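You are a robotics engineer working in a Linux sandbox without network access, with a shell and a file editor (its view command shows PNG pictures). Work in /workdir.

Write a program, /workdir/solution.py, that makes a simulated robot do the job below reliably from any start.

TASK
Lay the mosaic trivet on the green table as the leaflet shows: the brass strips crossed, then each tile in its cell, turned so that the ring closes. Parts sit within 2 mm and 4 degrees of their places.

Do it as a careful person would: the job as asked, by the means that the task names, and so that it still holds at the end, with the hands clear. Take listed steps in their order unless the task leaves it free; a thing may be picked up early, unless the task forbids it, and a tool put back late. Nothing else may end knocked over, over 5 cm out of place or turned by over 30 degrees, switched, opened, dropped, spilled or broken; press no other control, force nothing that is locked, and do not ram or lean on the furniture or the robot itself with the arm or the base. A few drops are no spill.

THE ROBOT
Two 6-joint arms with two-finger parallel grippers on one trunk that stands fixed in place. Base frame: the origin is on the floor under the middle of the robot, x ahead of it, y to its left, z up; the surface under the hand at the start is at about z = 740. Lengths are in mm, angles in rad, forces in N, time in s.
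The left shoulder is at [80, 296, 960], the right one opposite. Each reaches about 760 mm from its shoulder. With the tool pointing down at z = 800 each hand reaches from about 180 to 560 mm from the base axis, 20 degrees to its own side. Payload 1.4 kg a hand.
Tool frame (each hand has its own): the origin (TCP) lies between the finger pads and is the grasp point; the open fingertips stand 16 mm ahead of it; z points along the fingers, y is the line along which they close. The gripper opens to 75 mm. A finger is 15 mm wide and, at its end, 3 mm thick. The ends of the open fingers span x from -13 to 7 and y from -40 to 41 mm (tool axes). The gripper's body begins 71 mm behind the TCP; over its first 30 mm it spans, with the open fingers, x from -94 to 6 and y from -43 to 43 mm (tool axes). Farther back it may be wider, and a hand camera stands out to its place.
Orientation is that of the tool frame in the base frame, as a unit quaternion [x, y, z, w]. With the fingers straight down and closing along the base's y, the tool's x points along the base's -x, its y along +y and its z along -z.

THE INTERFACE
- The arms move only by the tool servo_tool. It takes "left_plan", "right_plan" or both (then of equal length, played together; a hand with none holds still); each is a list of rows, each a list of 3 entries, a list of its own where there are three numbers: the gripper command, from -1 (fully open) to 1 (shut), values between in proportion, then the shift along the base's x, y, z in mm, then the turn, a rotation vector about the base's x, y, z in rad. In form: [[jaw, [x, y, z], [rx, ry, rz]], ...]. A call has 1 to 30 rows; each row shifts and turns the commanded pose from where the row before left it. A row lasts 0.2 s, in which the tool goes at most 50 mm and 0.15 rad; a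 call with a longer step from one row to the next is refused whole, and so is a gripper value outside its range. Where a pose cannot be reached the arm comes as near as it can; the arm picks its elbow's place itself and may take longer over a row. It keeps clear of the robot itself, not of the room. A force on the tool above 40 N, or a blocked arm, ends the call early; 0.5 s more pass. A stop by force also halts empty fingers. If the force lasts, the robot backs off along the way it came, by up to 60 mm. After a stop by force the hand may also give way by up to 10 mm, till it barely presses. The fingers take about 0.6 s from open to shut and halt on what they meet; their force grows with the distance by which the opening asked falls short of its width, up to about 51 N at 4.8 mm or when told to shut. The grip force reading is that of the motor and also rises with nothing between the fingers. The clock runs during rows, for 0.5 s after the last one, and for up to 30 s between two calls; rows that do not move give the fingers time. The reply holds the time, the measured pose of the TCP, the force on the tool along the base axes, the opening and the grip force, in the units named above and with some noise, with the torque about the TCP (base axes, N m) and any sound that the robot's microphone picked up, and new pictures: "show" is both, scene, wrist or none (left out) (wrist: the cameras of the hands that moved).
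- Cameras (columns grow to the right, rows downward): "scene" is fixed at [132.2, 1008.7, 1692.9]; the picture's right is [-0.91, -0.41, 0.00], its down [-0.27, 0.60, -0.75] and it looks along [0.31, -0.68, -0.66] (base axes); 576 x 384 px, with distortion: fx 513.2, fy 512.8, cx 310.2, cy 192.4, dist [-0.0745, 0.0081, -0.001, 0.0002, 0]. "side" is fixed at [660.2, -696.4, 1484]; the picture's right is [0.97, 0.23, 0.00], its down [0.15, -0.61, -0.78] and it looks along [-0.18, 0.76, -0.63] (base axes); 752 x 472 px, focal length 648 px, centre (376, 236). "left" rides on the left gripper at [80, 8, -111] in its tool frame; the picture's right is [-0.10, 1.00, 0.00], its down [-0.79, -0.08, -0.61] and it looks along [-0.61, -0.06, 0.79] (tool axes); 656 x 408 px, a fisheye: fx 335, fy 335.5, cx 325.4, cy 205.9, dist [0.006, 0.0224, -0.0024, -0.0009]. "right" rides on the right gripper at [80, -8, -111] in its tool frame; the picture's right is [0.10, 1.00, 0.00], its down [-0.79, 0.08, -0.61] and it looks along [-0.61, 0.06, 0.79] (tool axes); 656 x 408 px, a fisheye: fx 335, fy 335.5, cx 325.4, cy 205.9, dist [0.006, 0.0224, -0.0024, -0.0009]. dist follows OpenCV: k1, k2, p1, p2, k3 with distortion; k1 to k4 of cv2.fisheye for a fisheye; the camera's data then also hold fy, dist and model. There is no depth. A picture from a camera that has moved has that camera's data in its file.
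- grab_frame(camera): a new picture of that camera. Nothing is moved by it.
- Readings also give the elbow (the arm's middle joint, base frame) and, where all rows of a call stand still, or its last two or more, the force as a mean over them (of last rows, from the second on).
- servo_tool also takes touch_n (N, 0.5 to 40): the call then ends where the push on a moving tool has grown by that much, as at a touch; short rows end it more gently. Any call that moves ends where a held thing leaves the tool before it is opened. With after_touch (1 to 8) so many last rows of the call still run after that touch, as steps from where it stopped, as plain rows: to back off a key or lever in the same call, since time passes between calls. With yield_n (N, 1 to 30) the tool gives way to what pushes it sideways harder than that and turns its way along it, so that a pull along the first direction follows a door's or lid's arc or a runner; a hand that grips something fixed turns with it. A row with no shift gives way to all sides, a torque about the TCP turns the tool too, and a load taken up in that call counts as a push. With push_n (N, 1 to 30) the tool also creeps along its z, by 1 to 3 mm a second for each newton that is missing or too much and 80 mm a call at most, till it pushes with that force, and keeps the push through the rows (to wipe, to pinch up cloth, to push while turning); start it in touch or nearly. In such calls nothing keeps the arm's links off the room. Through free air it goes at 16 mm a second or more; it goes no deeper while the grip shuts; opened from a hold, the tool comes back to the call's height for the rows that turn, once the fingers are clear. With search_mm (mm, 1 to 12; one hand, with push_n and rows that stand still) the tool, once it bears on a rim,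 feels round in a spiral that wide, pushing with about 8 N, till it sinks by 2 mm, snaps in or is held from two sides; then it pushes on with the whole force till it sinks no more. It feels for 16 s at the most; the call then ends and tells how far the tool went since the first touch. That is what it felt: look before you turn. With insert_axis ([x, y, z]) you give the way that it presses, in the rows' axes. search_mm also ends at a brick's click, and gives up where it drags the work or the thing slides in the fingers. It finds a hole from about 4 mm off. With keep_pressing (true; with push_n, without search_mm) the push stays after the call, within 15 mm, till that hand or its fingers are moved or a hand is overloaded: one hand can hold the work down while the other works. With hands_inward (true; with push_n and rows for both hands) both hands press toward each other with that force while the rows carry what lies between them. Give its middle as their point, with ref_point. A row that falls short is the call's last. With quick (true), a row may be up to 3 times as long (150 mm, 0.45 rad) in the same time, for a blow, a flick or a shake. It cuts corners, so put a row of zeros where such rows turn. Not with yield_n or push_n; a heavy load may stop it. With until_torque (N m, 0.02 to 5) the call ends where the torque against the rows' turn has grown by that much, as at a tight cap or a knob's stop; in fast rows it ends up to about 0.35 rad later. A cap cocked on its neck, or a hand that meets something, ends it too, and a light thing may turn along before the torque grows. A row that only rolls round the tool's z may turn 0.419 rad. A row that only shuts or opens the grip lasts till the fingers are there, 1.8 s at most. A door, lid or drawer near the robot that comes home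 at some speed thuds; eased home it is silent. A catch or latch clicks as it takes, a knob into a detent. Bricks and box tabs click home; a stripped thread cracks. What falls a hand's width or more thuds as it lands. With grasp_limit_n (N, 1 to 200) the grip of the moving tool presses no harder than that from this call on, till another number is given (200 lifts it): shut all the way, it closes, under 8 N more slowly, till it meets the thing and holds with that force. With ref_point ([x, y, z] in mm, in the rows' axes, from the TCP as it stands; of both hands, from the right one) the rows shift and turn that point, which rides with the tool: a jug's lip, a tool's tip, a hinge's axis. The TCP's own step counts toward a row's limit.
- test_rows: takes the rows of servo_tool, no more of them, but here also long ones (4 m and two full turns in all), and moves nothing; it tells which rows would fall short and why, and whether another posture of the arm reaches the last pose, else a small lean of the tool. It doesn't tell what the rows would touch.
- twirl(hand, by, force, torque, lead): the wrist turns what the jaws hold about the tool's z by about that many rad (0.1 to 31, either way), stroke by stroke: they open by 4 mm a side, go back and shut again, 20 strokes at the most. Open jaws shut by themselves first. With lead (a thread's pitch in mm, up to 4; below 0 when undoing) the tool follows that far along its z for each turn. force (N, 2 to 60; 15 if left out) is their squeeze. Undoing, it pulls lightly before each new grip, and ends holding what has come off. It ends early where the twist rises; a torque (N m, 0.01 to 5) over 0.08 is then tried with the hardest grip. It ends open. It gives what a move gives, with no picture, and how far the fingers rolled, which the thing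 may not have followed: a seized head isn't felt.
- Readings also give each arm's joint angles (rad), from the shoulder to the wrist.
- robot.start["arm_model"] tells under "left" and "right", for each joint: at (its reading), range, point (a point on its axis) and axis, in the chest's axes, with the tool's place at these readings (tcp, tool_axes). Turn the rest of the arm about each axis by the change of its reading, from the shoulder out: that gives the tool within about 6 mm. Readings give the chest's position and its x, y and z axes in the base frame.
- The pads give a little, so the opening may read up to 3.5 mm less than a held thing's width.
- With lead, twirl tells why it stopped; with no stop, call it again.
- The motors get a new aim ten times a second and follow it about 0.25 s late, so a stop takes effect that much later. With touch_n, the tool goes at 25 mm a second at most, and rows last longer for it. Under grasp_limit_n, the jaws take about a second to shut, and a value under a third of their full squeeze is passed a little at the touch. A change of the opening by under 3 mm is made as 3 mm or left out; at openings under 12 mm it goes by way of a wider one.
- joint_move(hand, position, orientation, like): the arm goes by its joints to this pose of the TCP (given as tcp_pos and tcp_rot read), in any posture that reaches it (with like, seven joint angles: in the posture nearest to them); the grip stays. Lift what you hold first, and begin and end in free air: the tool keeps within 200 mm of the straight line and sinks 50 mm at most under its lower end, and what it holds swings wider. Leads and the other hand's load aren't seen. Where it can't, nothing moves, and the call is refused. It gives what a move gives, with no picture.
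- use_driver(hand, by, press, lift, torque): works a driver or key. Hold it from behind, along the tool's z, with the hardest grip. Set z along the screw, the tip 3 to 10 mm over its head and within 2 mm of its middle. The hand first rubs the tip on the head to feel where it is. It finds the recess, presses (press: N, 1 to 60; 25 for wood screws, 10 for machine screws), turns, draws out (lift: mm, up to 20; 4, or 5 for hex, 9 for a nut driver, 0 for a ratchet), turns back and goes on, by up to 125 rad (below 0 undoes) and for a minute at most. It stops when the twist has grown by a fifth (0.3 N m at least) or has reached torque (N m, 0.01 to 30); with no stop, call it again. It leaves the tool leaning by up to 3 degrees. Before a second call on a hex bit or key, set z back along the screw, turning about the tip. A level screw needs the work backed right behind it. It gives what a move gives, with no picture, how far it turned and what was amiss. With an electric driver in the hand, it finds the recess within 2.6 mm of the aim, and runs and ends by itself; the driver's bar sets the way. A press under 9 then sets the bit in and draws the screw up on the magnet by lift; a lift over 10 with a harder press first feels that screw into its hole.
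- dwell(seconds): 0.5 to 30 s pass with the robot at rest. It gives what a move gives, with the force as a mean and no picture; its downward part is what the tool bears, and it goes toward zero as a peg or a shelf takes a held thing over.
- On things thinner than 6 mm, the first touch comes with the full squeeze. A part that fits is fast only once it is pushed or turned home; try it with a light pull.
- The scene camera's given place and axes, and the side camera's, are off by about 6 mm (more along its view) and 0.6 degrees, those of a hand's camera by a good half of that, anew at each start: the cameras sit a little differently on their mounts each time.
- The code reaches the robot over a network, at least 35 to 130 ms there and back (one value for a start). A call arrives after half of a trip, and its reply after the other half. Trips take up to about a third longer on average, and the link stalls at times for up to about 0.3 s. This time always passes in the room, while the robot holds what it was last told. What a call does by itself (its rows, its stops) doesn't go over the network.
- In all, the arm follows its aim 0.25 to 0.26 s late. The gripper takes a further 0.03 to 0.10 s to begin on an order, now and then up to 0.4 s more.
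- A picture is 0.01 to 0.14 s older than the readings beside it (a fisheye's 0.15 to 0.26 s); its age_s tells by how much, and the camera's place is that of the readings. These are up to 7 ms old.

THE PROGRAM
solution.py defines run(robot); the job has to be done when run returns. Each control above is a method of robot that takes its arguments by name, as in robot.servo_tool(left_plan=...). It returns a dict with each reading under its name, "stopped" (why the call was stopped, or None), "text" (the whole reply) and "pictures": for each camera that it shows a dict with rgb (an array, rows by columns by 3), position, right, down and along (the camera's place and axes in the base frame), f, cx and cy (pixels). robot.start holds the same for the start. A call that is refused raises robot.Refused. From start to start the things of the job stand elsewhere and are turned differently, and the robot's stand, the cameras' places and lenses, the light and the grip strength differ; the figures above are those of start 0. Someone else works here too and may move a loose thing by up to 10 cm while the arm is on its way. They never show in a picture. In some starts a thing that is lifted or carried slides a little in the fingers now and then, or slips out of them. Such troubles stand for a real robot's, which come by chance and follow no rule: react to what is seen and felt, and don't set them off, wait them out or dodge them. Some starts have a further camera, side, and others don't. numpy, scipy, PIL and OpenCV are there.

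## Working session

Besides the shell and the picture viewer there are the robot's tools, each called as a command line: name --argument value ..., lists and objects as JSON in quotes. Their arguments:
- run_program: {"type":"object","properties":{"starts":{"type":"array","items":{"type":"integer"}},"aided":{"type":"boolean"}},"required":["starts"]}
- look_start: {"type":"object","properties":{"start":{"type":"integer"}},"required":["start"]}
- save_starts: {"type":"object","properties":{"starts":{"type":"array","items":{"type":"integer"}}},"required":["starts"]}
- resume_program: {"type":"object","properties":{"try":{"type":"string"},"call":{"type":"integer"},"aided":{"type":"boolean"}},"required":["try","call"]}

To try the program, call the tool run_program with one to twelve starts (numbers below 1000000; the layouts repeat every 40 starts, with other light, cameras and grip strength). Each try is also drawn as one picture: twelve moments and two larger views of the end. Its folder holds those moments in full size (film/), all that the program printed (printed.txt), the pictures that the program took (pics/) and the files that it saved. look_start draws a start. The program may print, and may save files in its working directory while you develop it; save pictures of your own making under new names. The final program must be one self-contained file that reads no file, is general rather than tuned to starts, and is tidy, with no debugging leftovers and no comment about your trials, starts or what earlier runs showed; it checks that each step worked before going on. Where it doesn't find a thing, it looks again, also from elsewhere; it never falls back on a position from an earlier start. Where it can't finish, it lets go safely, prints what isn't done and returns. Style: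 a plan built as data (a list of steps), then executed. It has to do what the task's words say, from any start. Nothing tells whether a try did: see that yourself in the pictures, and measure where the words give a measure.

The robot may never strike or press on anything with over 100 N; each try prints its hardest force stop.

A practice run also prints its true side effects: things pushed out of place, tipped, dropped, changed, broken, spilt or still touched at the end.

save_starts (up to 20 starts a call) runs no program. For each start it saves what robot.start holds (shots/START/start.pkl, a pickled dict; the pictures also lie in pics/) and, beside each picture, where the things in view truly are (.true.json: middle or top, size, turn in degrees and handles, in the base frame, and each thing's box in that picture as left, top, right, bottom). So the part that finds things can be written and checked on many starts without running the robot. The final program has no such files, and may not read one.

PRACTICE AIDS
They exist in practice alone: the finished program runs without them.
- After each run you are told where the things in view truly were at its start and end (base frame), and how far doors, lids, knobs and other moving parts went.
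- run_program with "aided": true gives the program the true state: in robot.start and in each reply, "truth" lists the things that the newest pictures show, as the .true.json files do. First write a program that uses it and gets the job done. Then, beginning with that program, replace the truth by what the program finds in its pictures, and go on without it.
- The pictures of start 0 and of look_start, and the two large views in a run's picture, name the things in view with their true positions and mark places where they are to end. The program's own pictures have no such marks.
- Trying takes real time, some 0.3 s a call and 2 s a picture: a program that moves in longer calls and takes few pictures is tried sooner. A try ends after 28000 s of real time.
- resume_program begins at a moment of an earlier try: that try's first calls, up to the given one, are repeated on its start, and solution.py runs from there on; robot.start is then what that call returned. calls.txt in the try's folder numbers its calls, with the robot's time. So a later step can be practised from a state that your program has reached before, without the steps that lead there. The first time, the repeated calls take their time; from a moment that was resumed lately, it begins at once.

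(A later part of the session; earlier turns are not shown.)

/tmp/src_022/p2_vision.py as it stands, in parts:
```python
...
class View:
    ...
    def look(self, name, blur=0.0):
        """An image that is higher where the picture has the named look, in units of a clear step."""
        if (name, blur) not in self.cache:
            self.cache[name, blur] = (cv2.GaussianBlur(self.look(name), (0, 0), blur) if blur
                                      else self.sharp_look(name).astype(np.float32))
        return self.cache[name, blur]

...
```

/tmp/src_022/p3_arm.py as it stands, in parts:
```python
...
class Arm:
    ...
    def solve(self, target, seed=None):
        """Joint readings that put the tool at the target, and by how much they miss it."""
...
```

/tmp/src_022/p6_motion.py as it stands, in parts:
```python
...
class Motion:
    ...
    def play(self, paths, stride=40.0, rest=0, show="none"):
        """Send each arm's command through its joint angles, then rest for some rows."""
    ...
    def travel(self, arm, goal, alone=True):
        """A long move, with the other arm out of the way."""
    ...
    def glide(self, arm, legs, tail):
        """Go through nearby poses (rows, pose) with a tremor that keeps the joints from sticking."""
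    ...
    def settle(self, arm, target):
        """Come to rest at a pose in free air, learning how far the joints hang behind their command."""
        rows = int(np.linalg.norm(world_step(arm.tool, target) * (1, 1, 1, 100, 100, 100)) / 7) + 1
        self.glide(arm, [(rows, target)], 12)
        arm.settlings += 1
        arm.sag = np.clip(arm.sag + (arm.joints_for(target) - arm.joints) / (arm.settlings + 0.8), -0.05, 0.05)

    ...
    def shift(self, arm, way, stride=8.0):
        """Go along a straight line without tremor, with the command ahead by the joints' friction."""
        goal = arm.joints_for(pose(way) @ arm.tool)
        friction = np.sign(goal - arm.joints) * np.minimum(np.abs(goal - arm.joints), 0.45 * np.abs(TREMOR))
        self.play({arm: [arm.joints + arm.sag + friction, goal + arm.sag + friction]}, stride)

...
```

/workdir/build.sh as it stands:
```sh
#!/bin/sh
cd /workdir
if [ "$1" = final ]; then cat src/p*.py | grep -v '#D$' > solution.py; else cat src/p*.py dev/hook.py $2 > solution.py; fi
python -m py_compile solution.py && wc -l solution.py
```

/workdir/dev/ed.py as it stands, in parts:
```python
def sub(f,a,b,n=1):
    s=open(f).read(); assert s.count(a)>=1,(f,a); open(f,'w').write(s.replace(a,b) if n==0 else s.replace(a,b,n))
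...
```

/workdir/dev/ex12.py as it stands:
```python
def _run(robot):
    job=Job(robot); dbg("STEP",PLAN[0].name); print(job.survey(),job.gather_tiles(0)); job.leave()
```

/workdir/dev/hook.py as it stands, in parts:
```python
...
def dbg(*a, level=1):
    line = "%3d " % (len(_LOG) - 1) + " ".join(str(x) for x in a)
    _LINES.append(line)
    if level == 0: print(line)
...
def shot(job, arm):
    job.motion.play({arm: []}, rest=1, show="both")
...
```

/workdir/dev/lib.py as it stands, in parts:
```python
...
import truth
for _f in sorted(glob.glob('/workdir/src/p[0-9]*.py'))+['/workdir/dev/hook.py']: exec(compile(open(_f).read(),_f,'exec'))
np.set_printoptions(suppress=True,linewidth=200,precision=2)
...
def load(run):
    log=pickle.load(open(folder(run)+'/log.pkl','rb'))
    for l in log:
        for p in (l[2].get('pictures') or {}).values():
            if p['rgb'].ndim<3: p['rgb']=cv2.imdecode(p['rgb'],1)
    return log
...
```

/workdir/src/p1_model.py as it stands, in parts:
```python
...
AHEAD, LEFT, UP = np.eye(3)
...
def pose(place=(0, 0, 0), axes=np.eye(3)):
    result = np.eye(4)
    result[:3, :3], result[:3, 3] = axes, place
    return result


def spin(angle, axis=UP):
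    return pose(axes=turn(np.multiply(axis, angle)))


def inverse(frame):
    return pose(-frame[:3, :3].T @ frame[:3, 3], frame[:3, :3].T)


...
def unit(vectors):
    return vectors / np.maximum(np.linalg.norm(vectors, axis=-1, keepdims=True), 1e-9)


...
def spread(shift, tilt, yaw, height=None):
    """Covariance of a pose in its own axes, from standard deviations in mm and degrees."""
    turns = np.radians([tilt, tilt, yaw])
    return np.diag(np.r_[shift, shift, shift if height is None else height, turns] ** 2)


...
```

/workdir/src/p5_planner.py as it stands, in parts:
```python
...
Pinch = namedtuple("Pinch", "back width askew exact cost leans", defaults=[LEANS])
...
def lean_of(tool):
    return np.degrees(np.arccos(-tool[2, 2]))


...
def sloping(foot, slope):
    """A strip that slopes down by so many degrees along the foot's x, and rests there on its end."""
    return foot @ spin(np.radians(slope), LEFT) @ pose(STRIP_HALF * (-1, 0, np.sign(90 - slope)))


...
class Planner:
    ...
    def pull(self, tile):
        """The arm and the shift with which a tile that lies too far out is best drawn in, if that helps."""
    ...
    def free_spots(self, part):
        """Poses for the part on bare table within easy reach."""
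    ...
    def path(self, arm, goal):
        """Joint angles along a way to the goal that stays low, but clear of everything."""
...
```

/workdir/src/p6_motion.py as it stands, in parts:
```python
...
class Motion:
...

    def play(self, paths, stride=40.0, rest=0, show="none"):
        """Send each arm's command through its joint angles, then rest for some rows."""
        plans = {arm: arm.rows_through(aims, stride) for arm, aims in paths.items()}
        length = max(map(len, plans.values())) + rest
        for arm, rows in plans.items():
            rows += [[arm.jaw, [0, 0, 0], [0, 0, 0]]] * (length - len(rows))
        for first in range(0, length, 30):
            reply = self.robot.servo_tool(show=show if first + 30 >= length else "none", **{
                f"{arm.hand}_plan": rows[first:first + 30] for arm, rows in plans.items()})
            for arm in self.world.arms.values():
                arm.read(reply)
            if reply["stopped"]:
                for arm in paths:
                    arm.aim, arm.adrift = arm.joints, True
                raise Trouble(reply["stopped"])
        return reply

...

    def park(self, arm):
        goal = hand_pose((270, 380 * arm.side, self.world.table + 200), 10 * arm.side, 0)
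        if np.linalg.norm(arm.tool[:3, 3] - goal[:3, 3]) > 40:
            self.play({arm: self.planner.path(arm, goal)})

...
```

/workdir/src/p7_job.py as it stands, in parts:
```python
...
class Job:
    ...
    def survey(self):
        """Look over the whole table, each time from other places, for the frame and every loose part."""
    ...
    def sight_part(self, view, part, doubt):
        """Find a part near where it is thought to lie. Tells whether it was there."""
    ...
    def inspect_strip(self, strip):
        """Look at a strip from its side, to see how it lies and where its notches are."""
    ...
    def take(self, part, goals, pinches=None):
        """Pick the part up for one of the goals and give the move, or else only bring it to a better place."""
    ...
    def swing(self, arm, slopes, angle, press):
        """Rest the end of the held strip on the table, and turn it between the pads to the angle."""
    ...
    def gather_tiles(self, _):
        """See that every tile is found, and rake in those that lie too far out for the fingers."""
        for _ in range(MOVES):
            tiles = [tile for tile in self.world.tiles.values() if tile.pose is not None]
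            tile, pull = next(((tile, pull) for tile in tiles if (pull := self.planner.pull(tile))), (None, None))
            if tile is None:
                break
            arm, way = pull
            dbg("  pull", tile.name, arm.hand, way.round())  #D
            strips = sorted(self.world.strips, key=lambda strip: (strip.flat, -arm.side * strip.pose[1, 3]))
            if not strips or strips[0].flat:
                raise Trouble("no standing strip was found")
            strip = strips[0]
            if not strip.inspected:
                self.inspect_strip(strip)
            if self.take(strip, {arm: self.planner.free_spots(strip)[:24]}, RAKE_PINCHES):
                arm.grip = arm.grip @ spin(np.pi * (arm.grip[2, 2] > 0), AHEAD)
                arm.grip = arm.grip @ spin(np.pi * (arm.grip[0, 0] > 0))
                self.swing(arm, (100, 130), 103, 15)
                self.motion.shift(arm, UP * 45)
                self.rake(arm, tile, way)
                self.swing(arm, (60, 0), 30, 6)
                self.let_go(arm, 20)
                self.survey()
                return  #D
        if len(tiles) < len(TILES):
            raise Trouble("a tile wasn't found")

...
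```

```bash
cd /workdir; cat src/p1_model.py; cat src/p2_vision.py
```

```text
"""Lay the mosaic trivet: cross the brass strips in the frame, then set the nine tiles.

The hand cameras do all the seeing. Models of the frame, the parts and the fingers are
fitted to the edges in their pictures, and the frame doubles as the target on which the
arms are calibrated. Lengths are in mm and angles in rad unless a name says otherwise.
"""
from collections import namedtuple
from itertools import islice, product

import cv2
import numpy as np
from scipy import ndimage
from scipy.linalg import block_diag
from scipy.spatial.transform import Rotation

# ---------------------------------------------------------------------------- the job

# Places are given in the frame's axes: origin in the middle of the cork, x to the handle.
PITCH = 54.0
CORK_HEIGHT = 12.0
WALL_HEIGHT = 10.0
WALL_INNER, WALL_OUTER = 80.0, 89.0
HANDLE_MIDDLE, HANDLE_RADIUS = 118.0, 20.0
TILE_HALF = np.array([25.0, 25.0, 6.5])
STRIP_HALF = np.array([83.5, 1.5, 5.0])
STONE = 49.0 / 13

# The white stones of each pattern; the top row lies toward the tile's x, the left toward its y.
PATTERNS = {
    "centre": ("....#####....", ".#..#####..#.", "..#.#####.#..", "...#######...",
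               "#############", "#############", "#############", "#############",
               "#############", "...#######...", "..#.#####.#..", ".#..#####..#.",
               "....#####...."),
    "edge": (".............", ".............", ".............", "..#########..",
             "#############", "#############", "##.........##", ".............",
             "......#......", "......#......", "......#......", ".....###.....",
             ".....###....."),
    "corner": (".............", ".............", ".............", ".............",
               ".............", "##...........", "###..........", "####.........",
               ".####........", "..####.......", "...####......", "....####.....",
               ".....###....."),
}
CELLS = {"centre": (0, 0), "edge": (1, 0), "corner": (1, -1)}

# Each tile's pattern, the quarter turns that take it to its cell, and its colour.
TILES = {
    "black": ("centre", 0, (48, 48, 52)),
    "orange": ("edge", 0, (215, 115, 45)),
    "red": ("edge", 1, (185, 55, 50)),
    "purple": ("edge", 2, (110, 65, 145)),
    "teal": ("edge", 3, (50, 150, 150)),
    "green": ("corner", 0, (75, 150, 65)),
    "blue": ("corner", 1, (70, 100, 175)),
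    "yellow": ("corner", 2, (215, 180, 55)),
    "brown": ("corner", 3, (112, 72, 52)),
}
TABLE_COLOUR = np.array([140.0, 165.0, 135.0])

# ---------------------------------------------------------------------------- poses

AHEAD, LEFT, UP = np.eye(3)


def turn(vector):
    return cv2.Rodrigues(np.asarray(vector, float))[0]


def turn_vector(matrix):
    return Rotation.from_matrix(matrix).as_rotvec()


def pose(place=(0, 0, 0), axes=np.eye(3)):
    result = np.eye(4)
    result[:3, :3], result[:3, 3] = axes, place
    return result


def spin(angle, axis=UP):
    return pose(axes=turn(np.multiply(axis, angle)))


def inverse(frame):
    return pose(-frame[:3, :3].T @ frame[:3, 3], frame[:3, :3].T)


def apply(frame, points):
    return np.asarray(points, float) @ frame[:3, :3].T + frame[:3, 3]


def stepped(frame, step):
    """The pose after a shift and a turn in its own axes."""
    return frame @ pose(step[:3], turn(step[3:]))


def step_between(first, second):
    relative = inverse(first) @ second
    return np.r_[relative[:3, 3], turn_vector(relative[:3, :3])]


def world_step(first, second):
    """The shift and the turn, in the base's axes, from one pose to another."""
    return np.r_[second[:3, 3] - first[:3, 3], turn_vector(second[:3, :3] @ first[:3, :3].T)]


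def heading(frame):
    return np.arctan2(frame[1, 0], frame[0, 0])


def uppermost(frame):
    """The quarter turns about a pose's x that make its z point most nearly up."""
    return spin(np.pi / 2 * round(np.arctan2(-frame[2, 1], frame[2, 2]) / (np.pi / 2)), AHEAD)


def levelled(frame):
    return pose(frame[:3, 3]) @ spin(heading(frame)) @ inverse(uppermost(frame))


def unit(vectors):
    return vectors / np.maximum(np.linalg.norm(vectors, axis=-1, keepdims=True), 1e-9)


def squared_up(axes):
    left, _, right = np.linalg.svd(np.asarray(axes, float))
    return left @ right


def spread(shift, tilt, yaw, height=None):
    """Covariance of a pose in its own axes, from standard deviations in mm and degrees."""
    turns = np.radians([tilt, tilt, yaw])
    return np.diag(np.r_[shift, shift, shift if height is None else height, turns] ** 2)


def in_axes(covariance, axes):
    """A pose's covariance, rewritten for other axes (the columns of the given matrix)."""
    both = np.kron(np.eye(2), axes)
    return both.T @ covariance @ both


# ---------------------------------------------------------------------------- outlines

# Points on edges, each with the edge's direction, a direction to the side that the named
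# look belongs to, and a weight.
Edges = namedtuple("Edges", "points along inward looks weights")


def edge_line(start, end, inward, look, count, weight=1.0):
    start, end = np.asarray(start, float), np.asarray(end, float)
    share = (np.arange(count)[:, None] + 0.5) / count
    return Edges(start + (end - start) * share, np.tile(unit(end - start), (count, 1)),
                 np.tile(inward, (count, 1)), np.full(count, look), np.full(count, weight))


def joined(edge_sets):
    return Edges(*(np.concatenate(field) for field in zip(*edge_sets)))


def chosen(edges, keep):
    return Edges(*(field[keep] for field in edges))


def carried(edges, frame):
    axes = frame[:3, :3].T
    return edges._replace(points=apply(frame, edges.points), along=edges.along @ axes,
                          inward=edges.inward @ axes)


def box_outline(half, eye, look, counts, chamfer, weights=(1, 1, 1)):
    """The silhouette, seen from eye, of a box whose top edges are chamfered."""
    lines = []
    axes = np.eye(3)
    for axis, first, second in product(range(3), (-1, 1), (-1, 1)):
        faces = [axes[(axis + 1) % 3] * first, axes[(axis + 2) % 3] * second]
        middle = (faces[0] + faces[1]) * half
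        facing = [face @ (eye - middle) for face in faces]
        if (facing[0] > 0) == (facing[1] > 0):
            continue
        seen, hidden = faces if facing[0] > 0 else faces[::-1]
        if middle[2] > 0:
            middle = middle - chamfer * (seen if sum(facing) > 0 else hidden)
        reach = axes[axis] * (half[axis] - 0.7)
        lines.append(edge_line(middle - reach, middle + reach, -hidden, look, counts[axis],
                               weights[axis]))
    return joined(lines)


def stones(pattern):
    return np.array([[stone == "#" for stone in row] for row in PATTERNS[pattern]])


def pattern_edges(pattern):
    """The borders between white and coloured stones."""
    white = stones(pattern)
    lines = []
    for (row, column), (down, right) in product(np.argwhere(white), ((0, 1), (1, 0), (0, -1), (-1, 0))):
        if 0 <= row + down < 13 and 0 <= column + right < 13 and not white[row + down, column + right]:
            middle = np.array([(6 - row - down / 2) * STONE, (6 - column - right / 2) * STONE, TILE_HALF[2]])
            reach = np.array([right, -down, 0]) * STONE / 2
            lines.append(edge_line(middle - reach, middle + reach, (down, right, 0), "white", 1))
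    return joined(lines)


PATTERN_EDGES = {pattern: pattern_edges(pattern) for pattern in PATTERNS}


def hidden_by(boxes, eye, points):
    """Which points lie behind any of the boxes (pose, half size), as seen from eye."""
    hidden = np.zeros(len(points), bool)
    for frame, half in boxes:
        local = inverse(frame)
        start = apply(local, eye)
        way = apply(local, points) - start + 1e-9
        low, high = (-half - start) / way, (half - start) / way
        enter, leave = np.minimum(low, high).max(1), np.maximum(low, high).min(1)
        hidden |= (enter < leave) & (leave > 0) & (enter < 1 - 1.0 / np.linalg.norm(way, axis=1))
    return hidden


class Tile:
    half = TILE_HALF

    def __init__(self, colour):
        self.name = f"{colour} tile"
        self.colour = colour
        self.pattern, quarters, _ = TILES[colour]
        cell = np.multiply(CELLS[self.pattern], PITCH)
        self.home = spin(quarters * np.pi / 2) @ pose((*cell, TILE_HALF[2]))
        self.pose = None
        self.seat = None

    def edges(self, eye):
        look = "dark" if self.colour == "black" else self.colour
        outline = box_outline(self.half, eye, look, (12, 12, 3), 0.6)
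        return joined([outline, PATTERN_EDGES[self.pattern]]) if eye[2] > self.half[2] else outline


class Strip:
    """A brass strip. Its x runs along it and its z points to the notched side."""
    half = STRIP_HALF
    name = "brass strip"

    def __init__(self, where):
        self.pose = where
        self.seat = None
        self.inspected = False

    @property
    def flat(self):
        return abs(self.pose[2, 1]) > abs(self.pose[2, 2])

    def edges(self, eye):
        return box_outline(self.half, eye, "glinting brass", (36, 2, 3), 0.8, (1, 3, 2))


class Frame:
    """The trivet's frame, with whatever has been seated in it."""
    wall_half = np.array([(WALL_OUTER - WALL_INNER) / 2, WALL_OUTER, WALL_HEIGHT / 2])
    walls = [spin(quarter * np.pi / 2) @ pose(((WALL_OUTER + WALL_INNER) / 2, 0, WALL_HEIGHT / 2))
             for quarter in range(4)]

    def __init__(self):
        self.pose = None
        self.parts = []

    def take_in(self, part, seat):
        part.seat = seat
        self.parts.append(part)

    def handle(self):
        return self.pose @ pose((HANDLE_MIDDLE - 10, 0, 0)), np.array([HANDLE_RADIUS + 10, HANDLE_RADIUS, WALL_HEIGHT])

    def boxes(self):
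        return ([(wall, self.wall_half) for wall in self.walls]
                + [(part.seat, part.half) for part in self.parts])

    def edges(self, eye):
        found = []
        for wall in self.walls:
            edges = box_outline(self.wall_half, apply(inverse(wall), eye), "dark", (0, 44, 0), 0.9)
            outer, sideways = edges.points[:, 0] > 0, np.abs(edges.points[:, 1])
            at_handle = (wall is self.walls[0]) & (sideways < HANDLE_RADIUS)
            keep = np.where(outer, (edges.points[:, 2] > 0) & ~at_handle,
                            (sideways < WALL_INNER - 3) & (np.abs(sideways - PITCH / 2) > 4))
            edges = edges._replace(looks=np.where(outer, "dark", "grey"))
            found.append(carried(chosen(edges, keep), wall))
        found += [carried(PATTERN_EDGES[part.pattern], part.seat)
                  for part in self.parts if isinstance(part, Tile)]
        edges = joined(found)
        cores = [(wall, self.wall_half - 0.95) for wall in self.walls]
        return chosen(edges, ~hidden_by(cores + self.boxes()[4:], eye, edges.points))


class Fingers:
    """The two fingers in the tool's axes. Corners are given for a finger whose pad is at y = 0."""
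    tip_inner, tip_outer, tip_far = (6.3, 0, 16), (6.3, 2.6, 16), (-5.3, 0, 16)
    waist, shoulder, heel = (6.3, 7.45, -11.3), (6.4, 23.7, -50.6), (-54.8, 1.8, -39.5)

    def __init__(self, width):
        self.width = width

    def mirrored(self, points):
        one = np.asarray(points, float) + (0, self.width / 2, 0)
        return one, one * (1, -1, 1)

    def edges(self, eye):
        one = joined([edge_line((6.3, 0.9, 15.8), (6.3, 1.9, 15.8), -UP, "dark", 1, 3.0),
                      edge_line(self.tip_outer, self.waist, (0, -1, 0), "dark", 12),
                      chosen(edge_line(self.waist, self.shoulder, (0, -1, 0), "dark", 16), slice(1, 13)),
                      chosen(edge_line(self.tip_far, self.heel, (0, 1, 0), "dark", 24), slice(1, 20))])
        one = carried(one, pose((0, self.width / 2, 0)))
        return joined([one, carried(one, np.diag([1.0, -1.0, 1.0, 1.0]))])

    def hulls(self):
        """Convex pieces that together cover the fingers and the gripper's body."""
        tip = [self.tip_inner, self.tip_outer, self.tip_far, self.waist, (6.3, 0, -11), (-30, 0, -11)]
        root = [self.waist, (6.3, 0, -11), (-30, 0, -11), self.shoulder, (7, 26, -62), (7, 0, -62),
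                (-75, 0, -62)]
        body = list(product((-94, 8), np.linspace(-60, 60, 9), (-100, -59)))
        return [*self.mirrored(tip), *self.mirrored(root), np.array(body)]


# ---------------------------------------------------------------------------- pictures

def sample(image, pixels):
    """Bilinear values of an image at an array of pixel positions."""
    flat = pixels.reshape(-1, pixels.shape[-2], 2).astype(np.float32)
    values = cv2.remap(image, flat, None, cv2.INTER_LINEAR, borderMode=cv2.BORDER_CONSTANT)
    return values.reshape(pixels.shape[:-1] + image.shape[2:])


def chroma(colours):
    logs = np.log(np.asarray(colours, np.float32) + 15)
    return logs - logs.mean(-1, keepdims=True)


class View:
    """A picture from a hand's fisheye camera, with the camera's pose and its colours evened out."""

    def __init__(self, picture, eye):
        self.eye = eye
        self.focal = np.array([picture["f"], picture["fy"]])
        self.centre = np.array([picture["cx"], picture["cy"]])
        self.lens = np.r_[np.asarray(picture["dist"], float)[::-1], 1.0]
        rgb = np.asarray(picture["rgb"], np.float32)
        self.rgb = rgb * (TABLE_COLOUR / self.table_colour(rgb)).astype(np.float32)
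        self.clear = np.zeros(rgb.shape[:2], np.float32)
        self.clear[2:-2, 2:-2] = 1
        self.glare = cv2.erode((rgb.min(2) > 235).astype(np.float32), np.ones((5, 5)))
        self.cache = {}

    @staticmethod
    def table_colour(rgb):
        pixels = rgb[::4, ::4].reshape(-1, 3)
        red, green, blue = pixels.T
        table = ((green > 1.03 * red) & (green < 1.35 * red) & (green > 1.05 * blue)
                 & (green < 1.5 * blue) & (green > 75) & (green < 235))
        return np.median(pixels[table], 0) if table.sum() > 150 else TABLE_COLOUR

    def pixels(self, local):
        """Where points given in the camera's axes appear."""
        radius = np.hypot(local[..., 0], local[..., 1]) + 1e-9
        angle = np.minimum(np.arctan2(radius, local[..., 2]), 1.5)
        scale = angle * np.polyval(self.lens, angle * angle) / radius
        return local[..., :2] * scale[..., None] * self.focal + self.centre

    def project(self, points):
        return self.pixels(apply(inverse(self.eye), points))

    def mask_hand(self, mount, width):
        covered = np.zeros(self.clear.shape, np.uint8)
        for hull in Fingers(width).hulls():
            between = (hull[:, None] + hull[None]).reshape(-1, 3) / 2
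            corners = np.round(self.pixels(apply(inverse(mount), between))).astype(np.int32)
            cv2.fillConvexPoly(covered, cv2.convexHull(corners), 1)
        self.clear[cv2.dilate(covered, np.ones((7, 7), np.uint8)) > 0] = 0

    def look(self, name, blur=0.0):
        """An image that is higher where the picture has the named look, in units of a clear step."""
        if (name, blur) not in self.cache:
            self.cache[name, blur] = (cv2.GaussianBlur(self.look(name), (0, 0), blur) if blur
                                      else self.sharp_look(name).astype(np.float32))
        return self.cache[name, blur]

    def sharp_look(self, name):
        if name == "dark":
            return -np.log(self.rgb.max(2) + 25) / 0.35
        if name == "white":
            return np.log(self.rgb.min(2) + 25) / 0.35
        if name == "grey":
            return -np.ptp(self.rgb, axis=2) / 20
        if name == "brass":
            red, green, blue = np.moveaxis(chroma(self.rgb), 2, 0)
            return (np.minimum(red, green) - blue) / 0.25
        if name == "glinting brass":
            glints = cv2.morphologyEx(np.log(self.rgb.mean(2) + 25), cv2.MORPH_TOPHAT, np.ones((7, 7)))
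            return self.look("brass") + np.clip(glints - 0.05, 0, 0.4) / 0.14
        return -np.linalg.norm(chroma(self.rgb) - chroma(TILES[name][2]), axis=2) / 0.2

    def steps(self, looks, pixels, normals, blur):
        """How much more the inner side of each edge point has its look than the outer, from -1 to 1."""
        reach = normals * (0.7 + blur)
        result = np.zeros(pixels.shape[:-1])
        for name in np.unique(looks):
            mine = looks == name
            image, at = self.look(name, blur), pixels[..., mine, :]
            result[..., mine] = sample(image, at + reach[mine]) - sample(image, at - reach[mine])
        return np.tanh(result) * (sample(self.clear, pixels + reach) * sample(self.clear, pixels - reach) > 0.99)


# ---------------------------------------------------------------------------- fitting

# A fitted pose, what the picture tells about it (an inverse covariance), the share of the
# visible outline that was met by edges, and the share of the outline that was visible.
Fit = namedtuple("Fit", "pose information support visible")
Outline = namedtuple("Outline", "edges pixels normals slopes")


def outline(view, body, where, boxes):
    """The body's edges as they would appear, with each point's motion across its edge."""
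    local = inverse(view.eye) @ where
    edges = body.edges(inverse(local)[:3, 3])
    edges = chosen(edges, ~hidden_by(boxes, view.eye[:3, 3], apply(where, edges.points)))
    pixels = view.pixels(apply(local, edges.points))
    motion = np.stack([view.pixels(apply(local, edges.points + 0.1 * axis)) - pixels
                       for axis in np.eye(3)], 2) / 0.1
    normals = unit(np.einsum("nij,nj->ni", motion, edges.along))[:, ::-1] * (1, -1)
    across = np.einsum("ni,nij->nj", normals, motion)
    side = np.where((across * edges.inward).sum(1) < 0, -1.0, 1.0)[:, None]
    across *= side
    return Outline(edges, pixels, normals * side, np.c_[across, np.cross(edges.points, across)])


def search(view, body, where, covariance, boxes, random):
    """The pose near the given one whose outline best parts the looks, found from coarse to fine."""
    edges, pixels, normals, slopes = outline(view, body, where, boxes)
    size = np.array(view.clear.shape[::-1])
    near = np.flatnonzero((np.abs(pixels - size / 2) < size / 2 + 30).all(1))
    if len(near) < 6:
        return where
    near = near[::1 + len(near) // 160]
    edges, normals, slopes = chosen(edges, near), normals[near], slopes[near]
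    metric = slopes.T @ slopes / len(near)
    wander = np.sqrt(np.trace(metric @ covariance))
    blurs = [blur for blur in (4.0, 2.0, 1.0) if blur < wander / 2] or [1.0]
    prior = np.linalg.inv(covariance)
    local = inverse(view.eye) @ where
    steps = random.normal(size=(int(np.clip(80 * wander, 200, 1200)), 6)) @ np.linalg.cholesky(covariance).T
    steps[0] = 0
    for blur, stride in product(blurs, (1.0, 0.5)):
        turns = local[:3, :3] @ Rotation.from_rotvec(steps[:, 3:]).as_matrix()
        points = edges.points @ turns.transpose(0, 2, 1) + apply(local, steps[:, :3])[:, None]
        score = view.steps(edges.looks, view.pixels(points), normals, blur) @ edges.weights
        score = score / edges.weights.sum() - 0.004 * np.einsum("ki,ij,kj->k", steps, prior, steps)
        best = steps[np.argsort(-score)[:10]]
        scatter = np.linalg.cholesky(np.linalg.inv(4 * prior + metric / (0.6 * blur * stride) ** 2))
        steps = np.vstack([best, np.repeat(best, 20, 0) + random.normal(size=(200, 6)) @ scatter.T])
    return stepped(where, best[0])


def nearest_edges(view, shape, reach):
    """For each outline point: how far inward the picture's edge lies, and whether there is one."""
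    offsets = np.arange(-reach - 2.5, reach + 2.6, 0.5)
    line = shape.pixels[:, None] + offsets[:, None] * shape.normals[:, None]
    along = shape.normals[:, None, ::-1] * (1, -1)
    profile = np.mean([sample(view.rgb, line + side * along) for side in (-1, 0, 1)], 0)
    slope = ndimage.gaussian_filter1d(profile, 1.3, axis=1, order=1)
    strength = np.sqrt(slope ** 2 @ (0.3, 0.5, 0.2))[:, 4:-4]
    offsets, line = offsets[5:-5], line[:, 5:-5]
    before, peak, after = strength[:, :-2], strength[:, 1:-1], strength[:, 2:]
    agrees = view.steps(shape.edges.looks, line.swapaxes(0, 1), shape.normals, 0.5).T
    merit = ((peak >= before) & (peak > after) & (peak > 1.5) & (agrees > 0.05)) * (
        np.sqrt(peak) * (0.3 + agrees) * np.exp(-0.5 * (offsets / reach) ** 2))
    at = np.arange(len(merit)), merit.argmax(1)
    bend = np.minimum(before[at] - 2 * peak[at] + after[at], -1e-6)
    return offsets[at[1]] + np.clip(0.25 * (before[at] - after[at]) / bend, -0.5, 0.5), merit[at] > 0


def refined(view, body, where, expected, covariance, boxes):
    """The fit that the nearest edges lead to from the given pose."""
    prior = np.linalg.inv(covariance)
    for reach in (3.0, 2.0, 1.5, 1.5):
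        shape = outline(view, body, where, boxes)
        visible = (sample(view.clear, shape.pixels[None])[0] > 0.99) if len(shape.pixels) else np.zeros(0)
        if visible.sum() < 6:
            return Fit(expected, np.zeros((6, 6)), 0.0, 0.0)
        offsets, found = nearest_edges(view, shape, reach)
        # Blur widens whatever is bright, so each look gets an unknown common offset.
        widening = shape.edges.looks[:, None] == np.unique(shape.edges.looks)
        slopes = np.c_[shape.slopes, widening]
        weights = shape.edges.weights * found / 0.3 ** 2 / max(1.0, found.sum() / 40)
        stiffness = np.eye(slopes.shape[1]) / 0.3 ** 2
        stiffness[:6, :6] = prior
        pull = np.r_[prior @ step_between(where, expected), np.zeros(widening.shape[1])]
        errors = offsets
        for _ in range(4):
            weighted = slopes.T * weights / (1 + (errors / (0.35 * reach)) ** 2)
            normal = weighted @ slopes + stiffness
            step = np.linalg.solve(normal, weighted @ offsets + pull)
            errors = offsets - slopes @ step
        where = stepped(where, step[:6])
    information = np.linalg.inv(np.linalg.inv(normal)[:6, :6]) - prior
    whole = len(body.edges(apply(inverse(where), view.eye[:3, 3])).points)
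    met = found & (np.abs(errors) < 0.8)
    counted = visible & (met | (sample(view.glare, shape.pixels[None])[0] < 0.5))
    groups = counted & (np.abs(shape.edges.along[:, :2].T) > 0.7)
    overall = met[counted].sum() / max(counted.sum(), 1)
    weakest = min([overall] + [met[group].mean() for group in groups if group.sum() >= 12])
    return Fit(where, information, (overall + weakest) / 2, counted.sum() / whole)


def fit(view, body, expected, covariance, boxes=()):
    """Fit a body's pose to a picture, given where it is expected and how surely."""
    best = Fit(expected, np.zeros((6, 6)), 0.0, 0.0)
    for seed in range(3):
        where = search(view, body, expected, covariance, boxes, np.random.default_rng(seed))
        seen = refined(view, body, where, expected, covariance, boxes)
        best = max(best, seen, key=lambda other: other.support * other.visible ** 0.3)
        if not 0.35 < best.support < 0.93:
            break
    dbg_fit(view, body, expected, covariance, boxes, best)  #D
    return best
```

```bash
cd /workdir; cat dev/truth.py | head -30; python - <<'E'
import json
t=json.load(open('shots/26/pics/000_scene.true.json')) if __import__('os').path.exists('shots/26/pics/000_scene.true.json') else None
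print(json.dumps(t)[:1800])
E
ls shots/26 shots/26/pics; cat dev/ed.py; cat tr.sh
```

```text
import json,glob,os
def things(s):
    T={}
    for f in glob.glob(f'/workdir/shots/{s}/pics/000_*.true.json'):
        for t in json.load(open(f))['things']:
            T[(t['name'],tuple(t['centre']))]=t
    return list(T.values())
{"time_s": 0.0, "things": [{"name": "brass strip", "centre": [481.0, -185.0, 753.0], "size": [167.0, 3.0, 10.0], "yaw": 0.0, "tilt": 0, "foot_top_z": [748.0, 758.0], "box": [306, 168, 372, 173]}, {"name": "brass strip", "centre": [259.0, -72.0, 745.0], "size": [167.0, 3.0, 10.0], "yaw": 74.0, "tilt": 0, "foot_top_z": [740.0, 750.0], "box": [431, 181, 440, 223]}, {"name": "brass strip", "centre": [481.0, -257.0, 753.0], "size": [167.0, 3.0, 10.0], "yaw": 0.0, "tilt": 180, "foot_top_z": [748.0, 758.0], "box": [307, 154, 372, 159]}, {"name": "brass strip", "centre": [480.0, -293.0, 753.0], "size": [167.0, 3.0, 10.0], "yaw": 0.0, "tilt": 180, "foot_top_z": [748.0, 758.0], "box": [307, 147, 371, 152]}, {"name": "blue mosaic tile", "centre": [647.0, -163.0, 746.0], "size": [50.0, 50.0, 13.0], "yaw": -96.0, "tilt": 0, "foot_top_z": [740.0, 753.0], "box": [260, 168, 284, 184]}, {"name": "orange mosaic tile", "centre": [517.0, 240.0, 746.0], "size": [50.0, 50.0, 13.0], "yaw": 0.0, "tilt": 0, "foot_top_z": [740.0, 753.0], "box": [304, 283, 334, 309]}, {"name": "green mosaic tile", "centre": [410.0, 215.0, 746.0], "size": [50.0, 50.0, 13.0], "yaw": 6.0, "tilt": 0, "foot_top_z": [740.0, 753.0], "box": [362, 275, 395, 300]}, {"name": "red mosaic tile", "centre": [647.0, -297.0, 746.0], "size": [50.0, 50.0, 13.0], "yaw": -28.0, "tilt": 0, "foot_top_z": [740.0, 753.0], "box": [264, 142, 290, 157]}, {"name": "black mosaic tile", "centre": [544.0, 315.0, 746.0], "size":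 [50.0, 50.0, 13.0], "yaw": 33.0, "tilt": 0, "foot_top_z": [740.0, 753.0], "box": [281, 310, 322, 346]}, {"name": "teal mosaic tile", "centre": [752.0, 282.0, 746.0], "size": [50.0, 50.0, 13.0], "yaw": -175.0, "tilt": 0, "foot_top_z": [740.0, 753.0], "box": [165, 295, 200, 322]}, {"name": "yellow mosaic tile", "centre": [
shots/26:
pics
start.pkl

shots/26/pics:
000_left.json
000_left.png
000_left.true.json
000_right.json
000_right.png
000_right.true.json
000_scene.json
000_scene.png
000_scene.true.json
000_side.json
000_side.png
000_side.true.json
def sub(f,a,b,n=1):
    s=open(f).read(); assert s.count(a)>=1,(f,a); open(f,'w').write(s.replace(a,b) if n==0 else s.replace(a,b,n))
D='/workdir/src/';MO=D+'p1_model.py';V=D+'p2_vision.py';A=D+'p3_arm.py';W=D+'p4_world.py';P=D+'p5_planner.py';M=D+'p6_motion.py';J=D+'p7_job.py'
#!/bin/sh
# tr.sh run from to [grep -v pattern]
d=$(ls -d /workdir/runs/$1* | tail -1)
awk -v a=${2:-0} -v b=${3:-9999} '$1+0>=a && $1+0<=b && $1 ~ /^[0-9]+$/' $d/trace.txt | grep -Ev "${4:-zzzz}" | sed 's/  */ /g; s/\. / /g; s/\.\]/]/g; s/\[ /[/g' | cut -c1-200
```

```bash
cd /workdir; ./tr.sh 024_start26 0 200 'zzzz' | cut -c1-170 | tail -50; diff <(cat /tmp/src_022/p7_job.py) src/p7_job.py | head -60
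```

```text
 0 STEP all tiles within reach
 16 frame sup 1.00 vis 1.00 chi 1.9
 16 frame sup 1.00 vis 1.00 chi 1.3
 16 frame sup 1.00 vis 1.00 chi 0.1
 16 frame sup 1.00 vis 1.00 chi 0.0
 16 frame sup 0.97 vis 0.53 chi 2.8
 16 frame sup 0.98 vis 0.62 chi 0.0
 16 frame sup 0.97 vis 0.88 chi 0.2
 16 frame sup 0.98 vis 0.81 chi 1.3
 16 frame sup 0.93 vis 0.27 chi 8.1
 16 frame sup 0.95 vis 0.67 chi 2.5
 16 frame sup 0.99 vis 0.48 chi 0.9
 16 frame 7 [481.7 9 751.9] -0.15787976971005238 [60.6 -0.7 -3.9 -5.3]
 16 strip? 1.35 1.04 1.00 [494.4 -184.7 744.8] [[91, 100], [24, 51]]
 16 strip? 0.88 0.77 0.96 [485.9 -267.4 744.3] [[91, 96], [78, 34]]
 16 strip? 0.81 0.76 0.94 [479 -297.2 758.9] [[94, 87], [45, 76]]
 16 strip? 0.76 0.74 0.93 [259.7 -72.8 750.6] [[92, 89], [54, 45]]
 16 strip? 0.01 0.44 0.29 [580.8 260.5 755.2] [[19, 15], [29, 19]]
 16 strip? 0.01 0.26 0.40 [711.8 -88.5 746.6] [[40, 16], [24, 17]]
 16 strip? 0.00 0.25 0.24 [710.3 -150.5 745.7] [[24, 20], [21, 23]]
 16 strip? 0.00 0.23 0.20 [640.6 -14.1 753.1] [[9, 12], [8, 20]]
 16 strip? 0.00 0.22 0.15 [554 205.2 756.3] [[11, 9], [15, 10]]
 16 strip? 0.00 0.22 0.30 [455.5 -474.7 751.9] [[25, 19], [30, 19]]
 16 strip? 0.00 0.21 0.13 [478.1 -278.8 753.1] [[13, 13], [15, 11]]
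 16 strip? 0.00 0.21 0.17 [480.9 -277.3 757.4] [[17, 15], [12, 13]]
 16 strip? 0.00 0.20 0.09 [481 212.9 751.9] [[9, 9], [5, 11]]
 16 strips [[494.0, -185.0, 745.0], [486.0, -267.0, 744.0], [479.0, -297.0, 759.0], [260.0, -73.0, 751.0]]
 16 tiles {'black': [549.0, 319.0, 746.0], 'orange': [520.0, 241.0, 745.0], 'red': [648.0, -305.0, 745.0], 'purple': [642.0, 175.0, 745.0], 'teal': [758.0, 289.0, 745.0],
 16 errors [array([-4., 12., -3., -110., -10., -13., -25., 4., 9]), array([-0., 7., 4., 8., 21., 74., 2., -1., 4])]
 16 pull teal tile left [-80 1 0]
 19 side 1.00 0.94
 19 side sup 1.00 vis 1.00 notch 1.99 [254.8 -69.4 747.3] [0.2 0.3]
 19 move brass strip left cost 2.0 True lean 35 back 66 twist 0 from [255 -69] to [305 -120]
 23 part sup 0.91 vis 1.00 [-2.9 -1.1 0.4] [0 -0.2 -0.6]
 25 glide [5 -4 4 -2 1 7] [-1.8 -0.8 0.7] [0 0 0 0 0 0]
 26 touch 1.1 [-3.7 0 1.1]
 27 part sup 0.71 vis 1.00 [0.5 0.3 -0.1] [0 0.1 0.3]
 27 align [1.6 -3 -2.7 -0.2]
 28 glide [1 1 1 -1 1 5] [-1 0.3 -0.8] [-3 2 -2 1 -0 -4]
 28 align [-0 -1 -0.8 0.2]
 29 width 1.6
 35 glide [6 -50 -16 42 -187 1] [-7.3 -23.8 48.4] [-2 1 -1 1 -0 -3]
 35 swung [-7.3 -23.8 33.4] [-10.4 2.6 0.4] 1.6
 40 glide [2 -7 22 -0 4 -1] [-3.4 -0.3 -4.5] [-1 0 -1 0 -0 -1]
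 41 held sup 0.09 vis 0.84 [0 -0.7 -0.1] [0 -4.5 0.2]
 41 part sup 0.00 vis 0.00 [0 0 0] [0 0 0]
6,7c6,7
< SURVEY = ((280, 340, 180, 0, -17), (440, 350, 180, 0, 0), (560, 300, 160, -10, 20),
<           (540, 90, 160, -20, 22), (420, 70, 170, -10, 2), (270, 90, 170, -20, -12))
---
> SURVEY = ((300, 200, 160, -5, 7), (490, 320, 170, -60, 0), (560, 330, 170, 60, 20), (530, 240, 160, 57, 12),
>           (540, 240, 170, 25, 12), (540, 90, 160, -20, 22), (420, 70, 170, -10, 2), (270, 90, 170, -20, -12))
10d9
< TIPS = np.array([0.0, 0.0, FINGERTIP[2], 1.0])
238c237
<     def take(self, part, goals):
---
>     def take(self, part, goals, pinches=None):
240c239
<         move, final = self.planner.route(part, goals)
---
>         move, final = self.planner.route(part, goals, pinches)
251a251,320
>     # ---- drawing far tiles in
> 
>     def swing(self, arm, slopes, angle, press):
>         """Rest the end of the held strip on the table, and turn it between the pads to the angle."""
>         arm.held.pose = pose(arm.tool[:3, 3])
>         tools = swing_poses(arm.grip, self.planner.swing_place(arm, slopes, angle), slopes, angle)
>         self.motion.travel(arm, pose(UP * 20) @ tools[0])
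>         shot(self, arm)  #D
>         legs = [(4, pose(UP * -press) @ tool) for tool in tools]
>         self.motion.glide(arm, legs, 3)
>         dbg("    swung", dbg_step(tools[-1], arm.tool, np.eye(4)), arm.width)  #D
>         shot(self, arm)  #D
>         arm.grip = swung(arm.grip, angle)
>         self.check_grip(arm)
> 
>     def rake(self, arm, tile, way):
>         """Put the end of the held strip down behind the tile and draw the tile along the way."""
>         def tool(lift):
>             out = -unit(way)
>             behind = tile.pose[:3, 3] + out * (tile.half[0] / np.abs(out @ tile.pose[:3, :2]).max() + 22)
>             foot = pose(behind + UP * (lift - tile.half[2])) @ spin(np.arctan2(out[1], out[0]))
>             return sloping(foot, 50) @ inverse(arm.grip)
> 
>         self.motion.travel(arm, tool(60))
>         self.motion.settle(arm, tool(60))
>         self.check_grip(arm)
>         view = self.motion.look(arm)
>         seen = fit(view, arm.held, arm.tool @ arm.grip, strip_doubt(2, 0.5, 0.5, 4, 0.5))  #D
>         show(view, arm.held, seen, (), "held")  #D
>         dbg("    held sup %.2f vis %.2f" % (seen.support, seen.visible), dbg_step(arm.tool @ arm.grip, seen.pose))  #D
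>         if not self.sight_part(view, tile, spread(12, 2, 6, 4)):
>             raise Trouble(f"the {tile.name} isn't where it was")
>         self.motion.settle(arm, tool(22))
>         self.align(arm, tool(22), arm.grip @ (STRIP_HALF[0], 0, 0, 1), (4, 3, 5, 3))
>         self.motion.glide(arm, [(6, tool(-2))], 3)  #D
>         dbg("    pressed", world_step(tool(0), arm.tool)[:3].round(1))  #D
>         shot(self, arm)  #D
>         self.motion.glide(arm, [(6, tool(-2)), (18, pose(way * 1.15) @ tool(-2))], 3)
>         dbg("    pulled", world_step(tool(0), arm.tool)[:3].round(1))  #D
>         shot(self, arm)  #D
>         self.motion.shift(arm, UP * 50 - unit(way) * 20)
> 
>     def gather_tiles(self, _):
```

```bash
cd /workdir; cp -r src /tmp/src_024; PYTHONPATH=dev python - <<'E'
from ed import *
sub(M,'''    def play(self, paths, stride=40.0, rest=0, show="none"):''','''    def play(self, paths, stride=40.0, rest=0, show="none", **options):''')
sub(M,'''if first + 30 >= length else "none", **{''','''if first + 30 >= length else "none", **options, **{''')
E
cat > dev/ex13.py <<'E'
def tr(job, arm, label, colour="teal"):
    r = job.motion.play({arm: []}, rest=1, show="both")
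    T = r["truth"]; T = T["things"] if isinstance(T, dict) else T
    mid = (arm.tool @ arm.grip)[:3, 3]
    s = min((t for t in T if "strip" in t["name"]), key=lambda t: np.linalg.norm(np.array(t["centre"]) - mid))
    t = [t for t in T if colour in t["name"]]
    dbg(label, "model", mid.round(), "slope %.0f" % np.degrees(np.arcsin(-(arm.tool @ arm.grip)[2, 0])), "lean %.0f" % lean_of(arm.tool), "true", s["centre"], s["yaw"], s["tilt"], s["foot_top_z"], "tile", t and (t[0]["centre"], t[0]["yaw"]), "w", arm.width, r[arm.hand + "_gripper_force"], level=0)
def _run(robot):
    job = Job(robot); job.survey(); m = job.motion
    tile = job.world.tiles["teal"]; arm, way = job.planner.pull(tile)
    strip = min(job.world.strips, key=lambda s: s.pose[0, 3])
    job.inspect_strip(strip)
    assert job.take(strip, {arm: job.planner.free_spots(strip)[:24]}, (Pinch(72, 26, 0, True, 0, (50,)),)) or job.take(strip, {arm: job.planner.free_spots(strip)[:24]}, (Pinch(72, 26, 0, True, 0, (50,)),))
    arm.grip = arm.grip @ spin(np.pi * (arm.grip[2, 2] > 0), AHEAD)
    arm.grip = arm.grip @ spin(np.pi * (arm.grip[0, 0] > 0))
    tr(job, arm, "picked")
    out = -unit(way)
    def tool(lift, slope=14, over=14, back=0):
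        behind = tile.pose[:3, 3] + out * (tile.half[0] / np.abs(out @ tile.pose[:3, :2]).max() + over - back)
        foot = pose(behind + UP * (lift + tile.half[2] - over * np.tan(np.radians(slope)))) @ spin(np.arctan2(out[1], out[0]))
        return sloping(foot, slope) @ inverse(arm.grip)
    m.travel(arm, tool(40)); m.settle(arm, tool(40)); tr(job, arm, "hover")
    dbg("miss", arm.solve(tool(0))[1], job.sight_part(m.look(arm), tile, spread(12, 2, 6, 4)), tile.pose[:3, 3], level=0)
    m.settle(arm, tool(10)); tr(job, arm, "near")
    m.glide(arm, [(6, tool(-12))], 3); tr(job, arm, "pressed")
    m.glide(arm, [(8, tool(-14, 17, back=20))], 3); tr(job, arm, "pulled20")
    m.glide(arm, [(8, tool(-14, 20, back=45))], 3); tr(job, arm, "pulled45")
    m.shift(arm, UP * 50)
    # loosen
    spot = pose((480, 150, job.world.table + 110))
    goal = sloping(spot, 10) @ inverse(arm.grip)
    m.travel(arm, sloping(pose((430, 110, job.world.table + 6)), 20) @ inverse(arm.grip)); base = arm.tool
    tr(job, arm, "spot")
    for limit in (8, 4, 2, 1):
        m.play({arm: []}, rest=6, grasp_limit_n=limit)
        m.glide(arm, [(6, pose(UP * 25) @ base)], 6); tr(job, arm, "limit %d" % limit)
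        m.glide(arm, [(6, pose(UP * -25) @ base)], 6); tr(job, arm, "  down")
E
./build.sh dev dev/ex13.py
```

```text
2106 solution.py
```

run_program --starts '[26]' --aided true

```text
start 26: the program ran to its end; ended at 184 s after 68 calls; force stops 0; side effects: mt strip2 is still touched; picture: runs/025_start26/film.png
truly, at the start (base frame, mm): brass strip middle [481.0, -185.0, 753.0], turned 0.0 degrees; brass strip middle [259.0, -72.0, 745.0], turned 74.0 degrees; brass strip middle [481.0, -257.0, 753.0], turned 0.0 degrees; brass strip middle [480.0, -293.0, 753.0], turned 0.0 degrees; blue mosaic tile middle [647.0, -163.0, 746.0], turned -96.0 degrees; orange mosaic tile middle [517.0, 240.0, 746.0], turned 0.0 degrees; green mosaic tile middle [410.0, 215.0, 746.0], turned 6.0 degrees; red mosaic tile middle [647.0, -297.0, 746.0], turned -28.0 degrees; black mosaic tile middle [544.0, 315.0, 746.0], turned 33.0 degrees; teal mosaic tile middle [752.0, 282.0, 746.0], turned -175.0 degrees; yellow mosaic tile middle [657.0, -56.0, 746.0], turned 154.0 degrees; purple mosaic tile middle [636.0, 172.0, 746.0], turned -160.0 degrees; brown mosaic tile middle [327.0, 145.0, 746.0], turned 110.0 degrees; amber carafe middle [420.0, -380.0, 774.0], turned -90.0 degrees; walnut ring middle [460.0, -504.0, 745.0], turned -86.0 degrees; grounds glass middle [515.0, -380.0, 774.0], turned -90.0 degrees
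truly, at the end (base frame, mm): brass strip middle [481.0, -185.0, 753.0], turned 0.0 degrees; brass strip middle [350.0, 109.0, 774.0], turned 178.0 degrees; brass strip middle [481.0, -257.0, 753.0], turned 0.0 degrees; brass strip middle [480.0, -293.0, 753.0], turned 0.0 degrees; blue mosaic tile middle [647.0, -163.0, 746.0], turned -96.0 degrees; orange mosaic tile middle [517.0, 240.0, 746.0], turned 0.0 degrees; green mosaic tile middle [410.0, 215.0, 746.0], turned 6.0 degrees; red mosaic tile middle [647.0, -297.0, 746.0], turned -28.0 degrees; black mosaic tile middle [544.0, 315.0, 746.0], turned 33.0 degrees; teal mosaic tile middle [752.0, 282.0, 746.0], turned -175.0 degrees; yellow mosaic tile middle [657.0, -56.0, 746.0], turned 154.0 degrees; purple mosaic tile middle [636.0, 172.0, 746.0], turned -160.0 degrees; brown mosaic tile middle [327.0, 145.0, 746.0], turned 110.0 degrees; amber carafe middle [420.0, -380.0, 774.0], turned -90.0 degrees; trivet frame middle [505.0, 10.0, 751.0], turned -90.0 degrees; walnut ring middle [460.0, -504.0, 745.0], turned -86.0 degrees
 31 picked model [262. -74. 776.] slope 0 lean 50 true [259.0, -73.0, 778.0] 73.0 1 [772.0, 783.0] tile ([752.0, 282.0, 746.0], -175.0) w 1.6 58.1
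 35 hover model [715. 289. 812.] slope 15 lean 35 true [712.0, 287.0, 810.0] 179.0 15 [784.0, 836.0] tile ([752.0, 282.0, 746.0], -175.0) w 1.6 57.6
 36 miss 0.0002107923000914131 True [760.5 284.8 747.1]
 38 near model [717. 285. 782.] slope 15 lean 35 true [714.0, 282.0, 781.0] 179.0 14 [755.0, 806.0] tile ([752.0, 282.0, 746.0], -175.0) w 1.6 58.4
 40 pressed model [725. 286. 768.] slope 13 lean 37 true [722.0, 283.0, 769.0] 179.0 11 [748.0, 790.0] tile ([752.0, 282.0, 746.0], -175.0) w 1.6 58.1
 42 pulled20 model [710. 286. 772.] slope 15 lean 35 true [708.0, 285.0, 774.0] 179.0 13 [750.0, 797.0] tile ([752.0, 282.0, 746.0], -175.0) w 1.6 57.6
 44 pulled45 model [689. 286. 776.] slope 18 lean 32 true [687.0, 284.0, 778.0] 179.0 14 [753.0, 804.0] tile ([752.0, 282.0, 746.0], -175.0) w 1.6 57.5
 48 spot model [352. 107. 781.] slope 20 lean 30 true [352.0, 110.0, 783.0] 180.0 17 [754.0, 813.0] tile ([752.0, 282.0, 746.0], -175.0) w 1.6 58.0
 51 limit 8 model [351. 105. 805.] slope 21 lean 29 true [351.0, 108.0, 806.0] 180.0 18 [776.0, 837.0] tile ([752.0, 282.0, 746.0], -175.0) w 2.3 9.5
 53   down model [353. 103. 772.] slope 20 lean 30 true [352.0, 106.0, 775.0] 179.0 17 [745.0, 804.0] tile ([752.0, 282.0, 746.0], -175.0) w 2.3 9.7
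 56 limit 4 model [352. 105. 819.] slope 20 lean 30 true [352.0, 106.0, 820.0] 179.0 18 [790.0, 850.0] tile ([752.0, 282.0, 746.0], -175.0) w 2.5 6.6
 58   down model [350. 105. 770.] slope 21 lean 29 true [350.0, 108.0, 772.0] 179.0 18 [742.0, 803.0] tile ([752.0, 282.0, 746.0], -175.0) w 2.5 6.8
 61 limit 2 model [351. 106. 818.] slope 21 lean 29 true [351.0, 107.0, 819.0] 179.0 18 [788.0, 850.0] tile ([752.0, 282.0, 746.0], -175.0) w 2.5 6.1
 63   down model [351. 104. 771.] slope 20 lean 30 true [350.0, 107.0, 774.0] 179.0 18 [743.0, 804.0] tile ([752.0, 282.0, 746.0], -175.0) w 2.5 6.2
 66 limit 1 model [352. 104. 820.] slope 20 lean 30 true [352.0, 106.0, 821.0] 179.0 18 [790.0, 851.0] tile ([752.0, 282.0, 746.0], -175.0) w 2.5 5.8
 68   down model [351. 107. 772.] slope 20 lean 30 true [350.0, 109.0, 774.0] 178.0 18 [743.0, 804.0] tile ([752.0, 282.0, 746.0], -175.0) w 2.5 5.8
calls 69 pictures 54 cpu 34
```

```bash
cd /workdir; PYTHONPATH=dev python - <<'E'
from ed import *
sub(M,'''    def park(self, arm):''','''    def squeeze(self, arm, force):
        self.play({arm: []}, rest=4, grasp_limit_n=force)

    def park(self, arm):''')
sub(J,'''        legs = [(4, pose(UP * -press) @ tool) for tool in tools]
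        self.motion.glide(arm, legs, 3)
''','''        self.motion.squeeze(arm, 3)
        legs = [(4, pose(UP * -press) @ tool) for tool in tools]
        self.motion.glide(arm, legs[:3], 1)  #D
        shot(self, arm)  #D
        legs = legs[3:]  #D
        self.motion.glide(arm, legs, 3)
        self.motion.squeeze(arm, 200)
''')
sub(J,"self.swing(arm, (100, 130), 103, 15)","self.swing(arm, (100, 125), 103, 5)")
sub('/workdir/dev/hook.py','''    job.motion.play({arm: []}, rest=1, show="both")
''','''    r = job.motion.play({arm: []}, rest=1, show="both")
    if "truth" not in r: return
    T = r["truth"]; T = T["things"] if isinstance(T, dict) else T
    mid = (arm.tool @ arm.grip)[:3, 3]
    s = min((t for t in T if "strip" in t["name"]), key=lambda t: np.linalg.norm(np.array(t["centre"]) - mid))
    t = max((t for t in T if "tile" in t["name"]), key=lambda t: t["centre"][0])
    dbg("model", mid.round(), "slope %.0f" % np.degrees(np.arcsin(-(arm.tool @ arm.grip)[2, 0])), "lean %.0f" % lean_of(arm.tool), "true", s["centre"], s["yaw"], s["tilt"], s["foot_top_z"], "tile", t["centre"], t["yaw"], "w", arm.width, level=0)
''')
E
sed -i 's/^    dbg("model"/    dbg("model"/' dev/hook.py; ./build.sh dev dev/ex12.py
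```

```text
2085 solution.py
```

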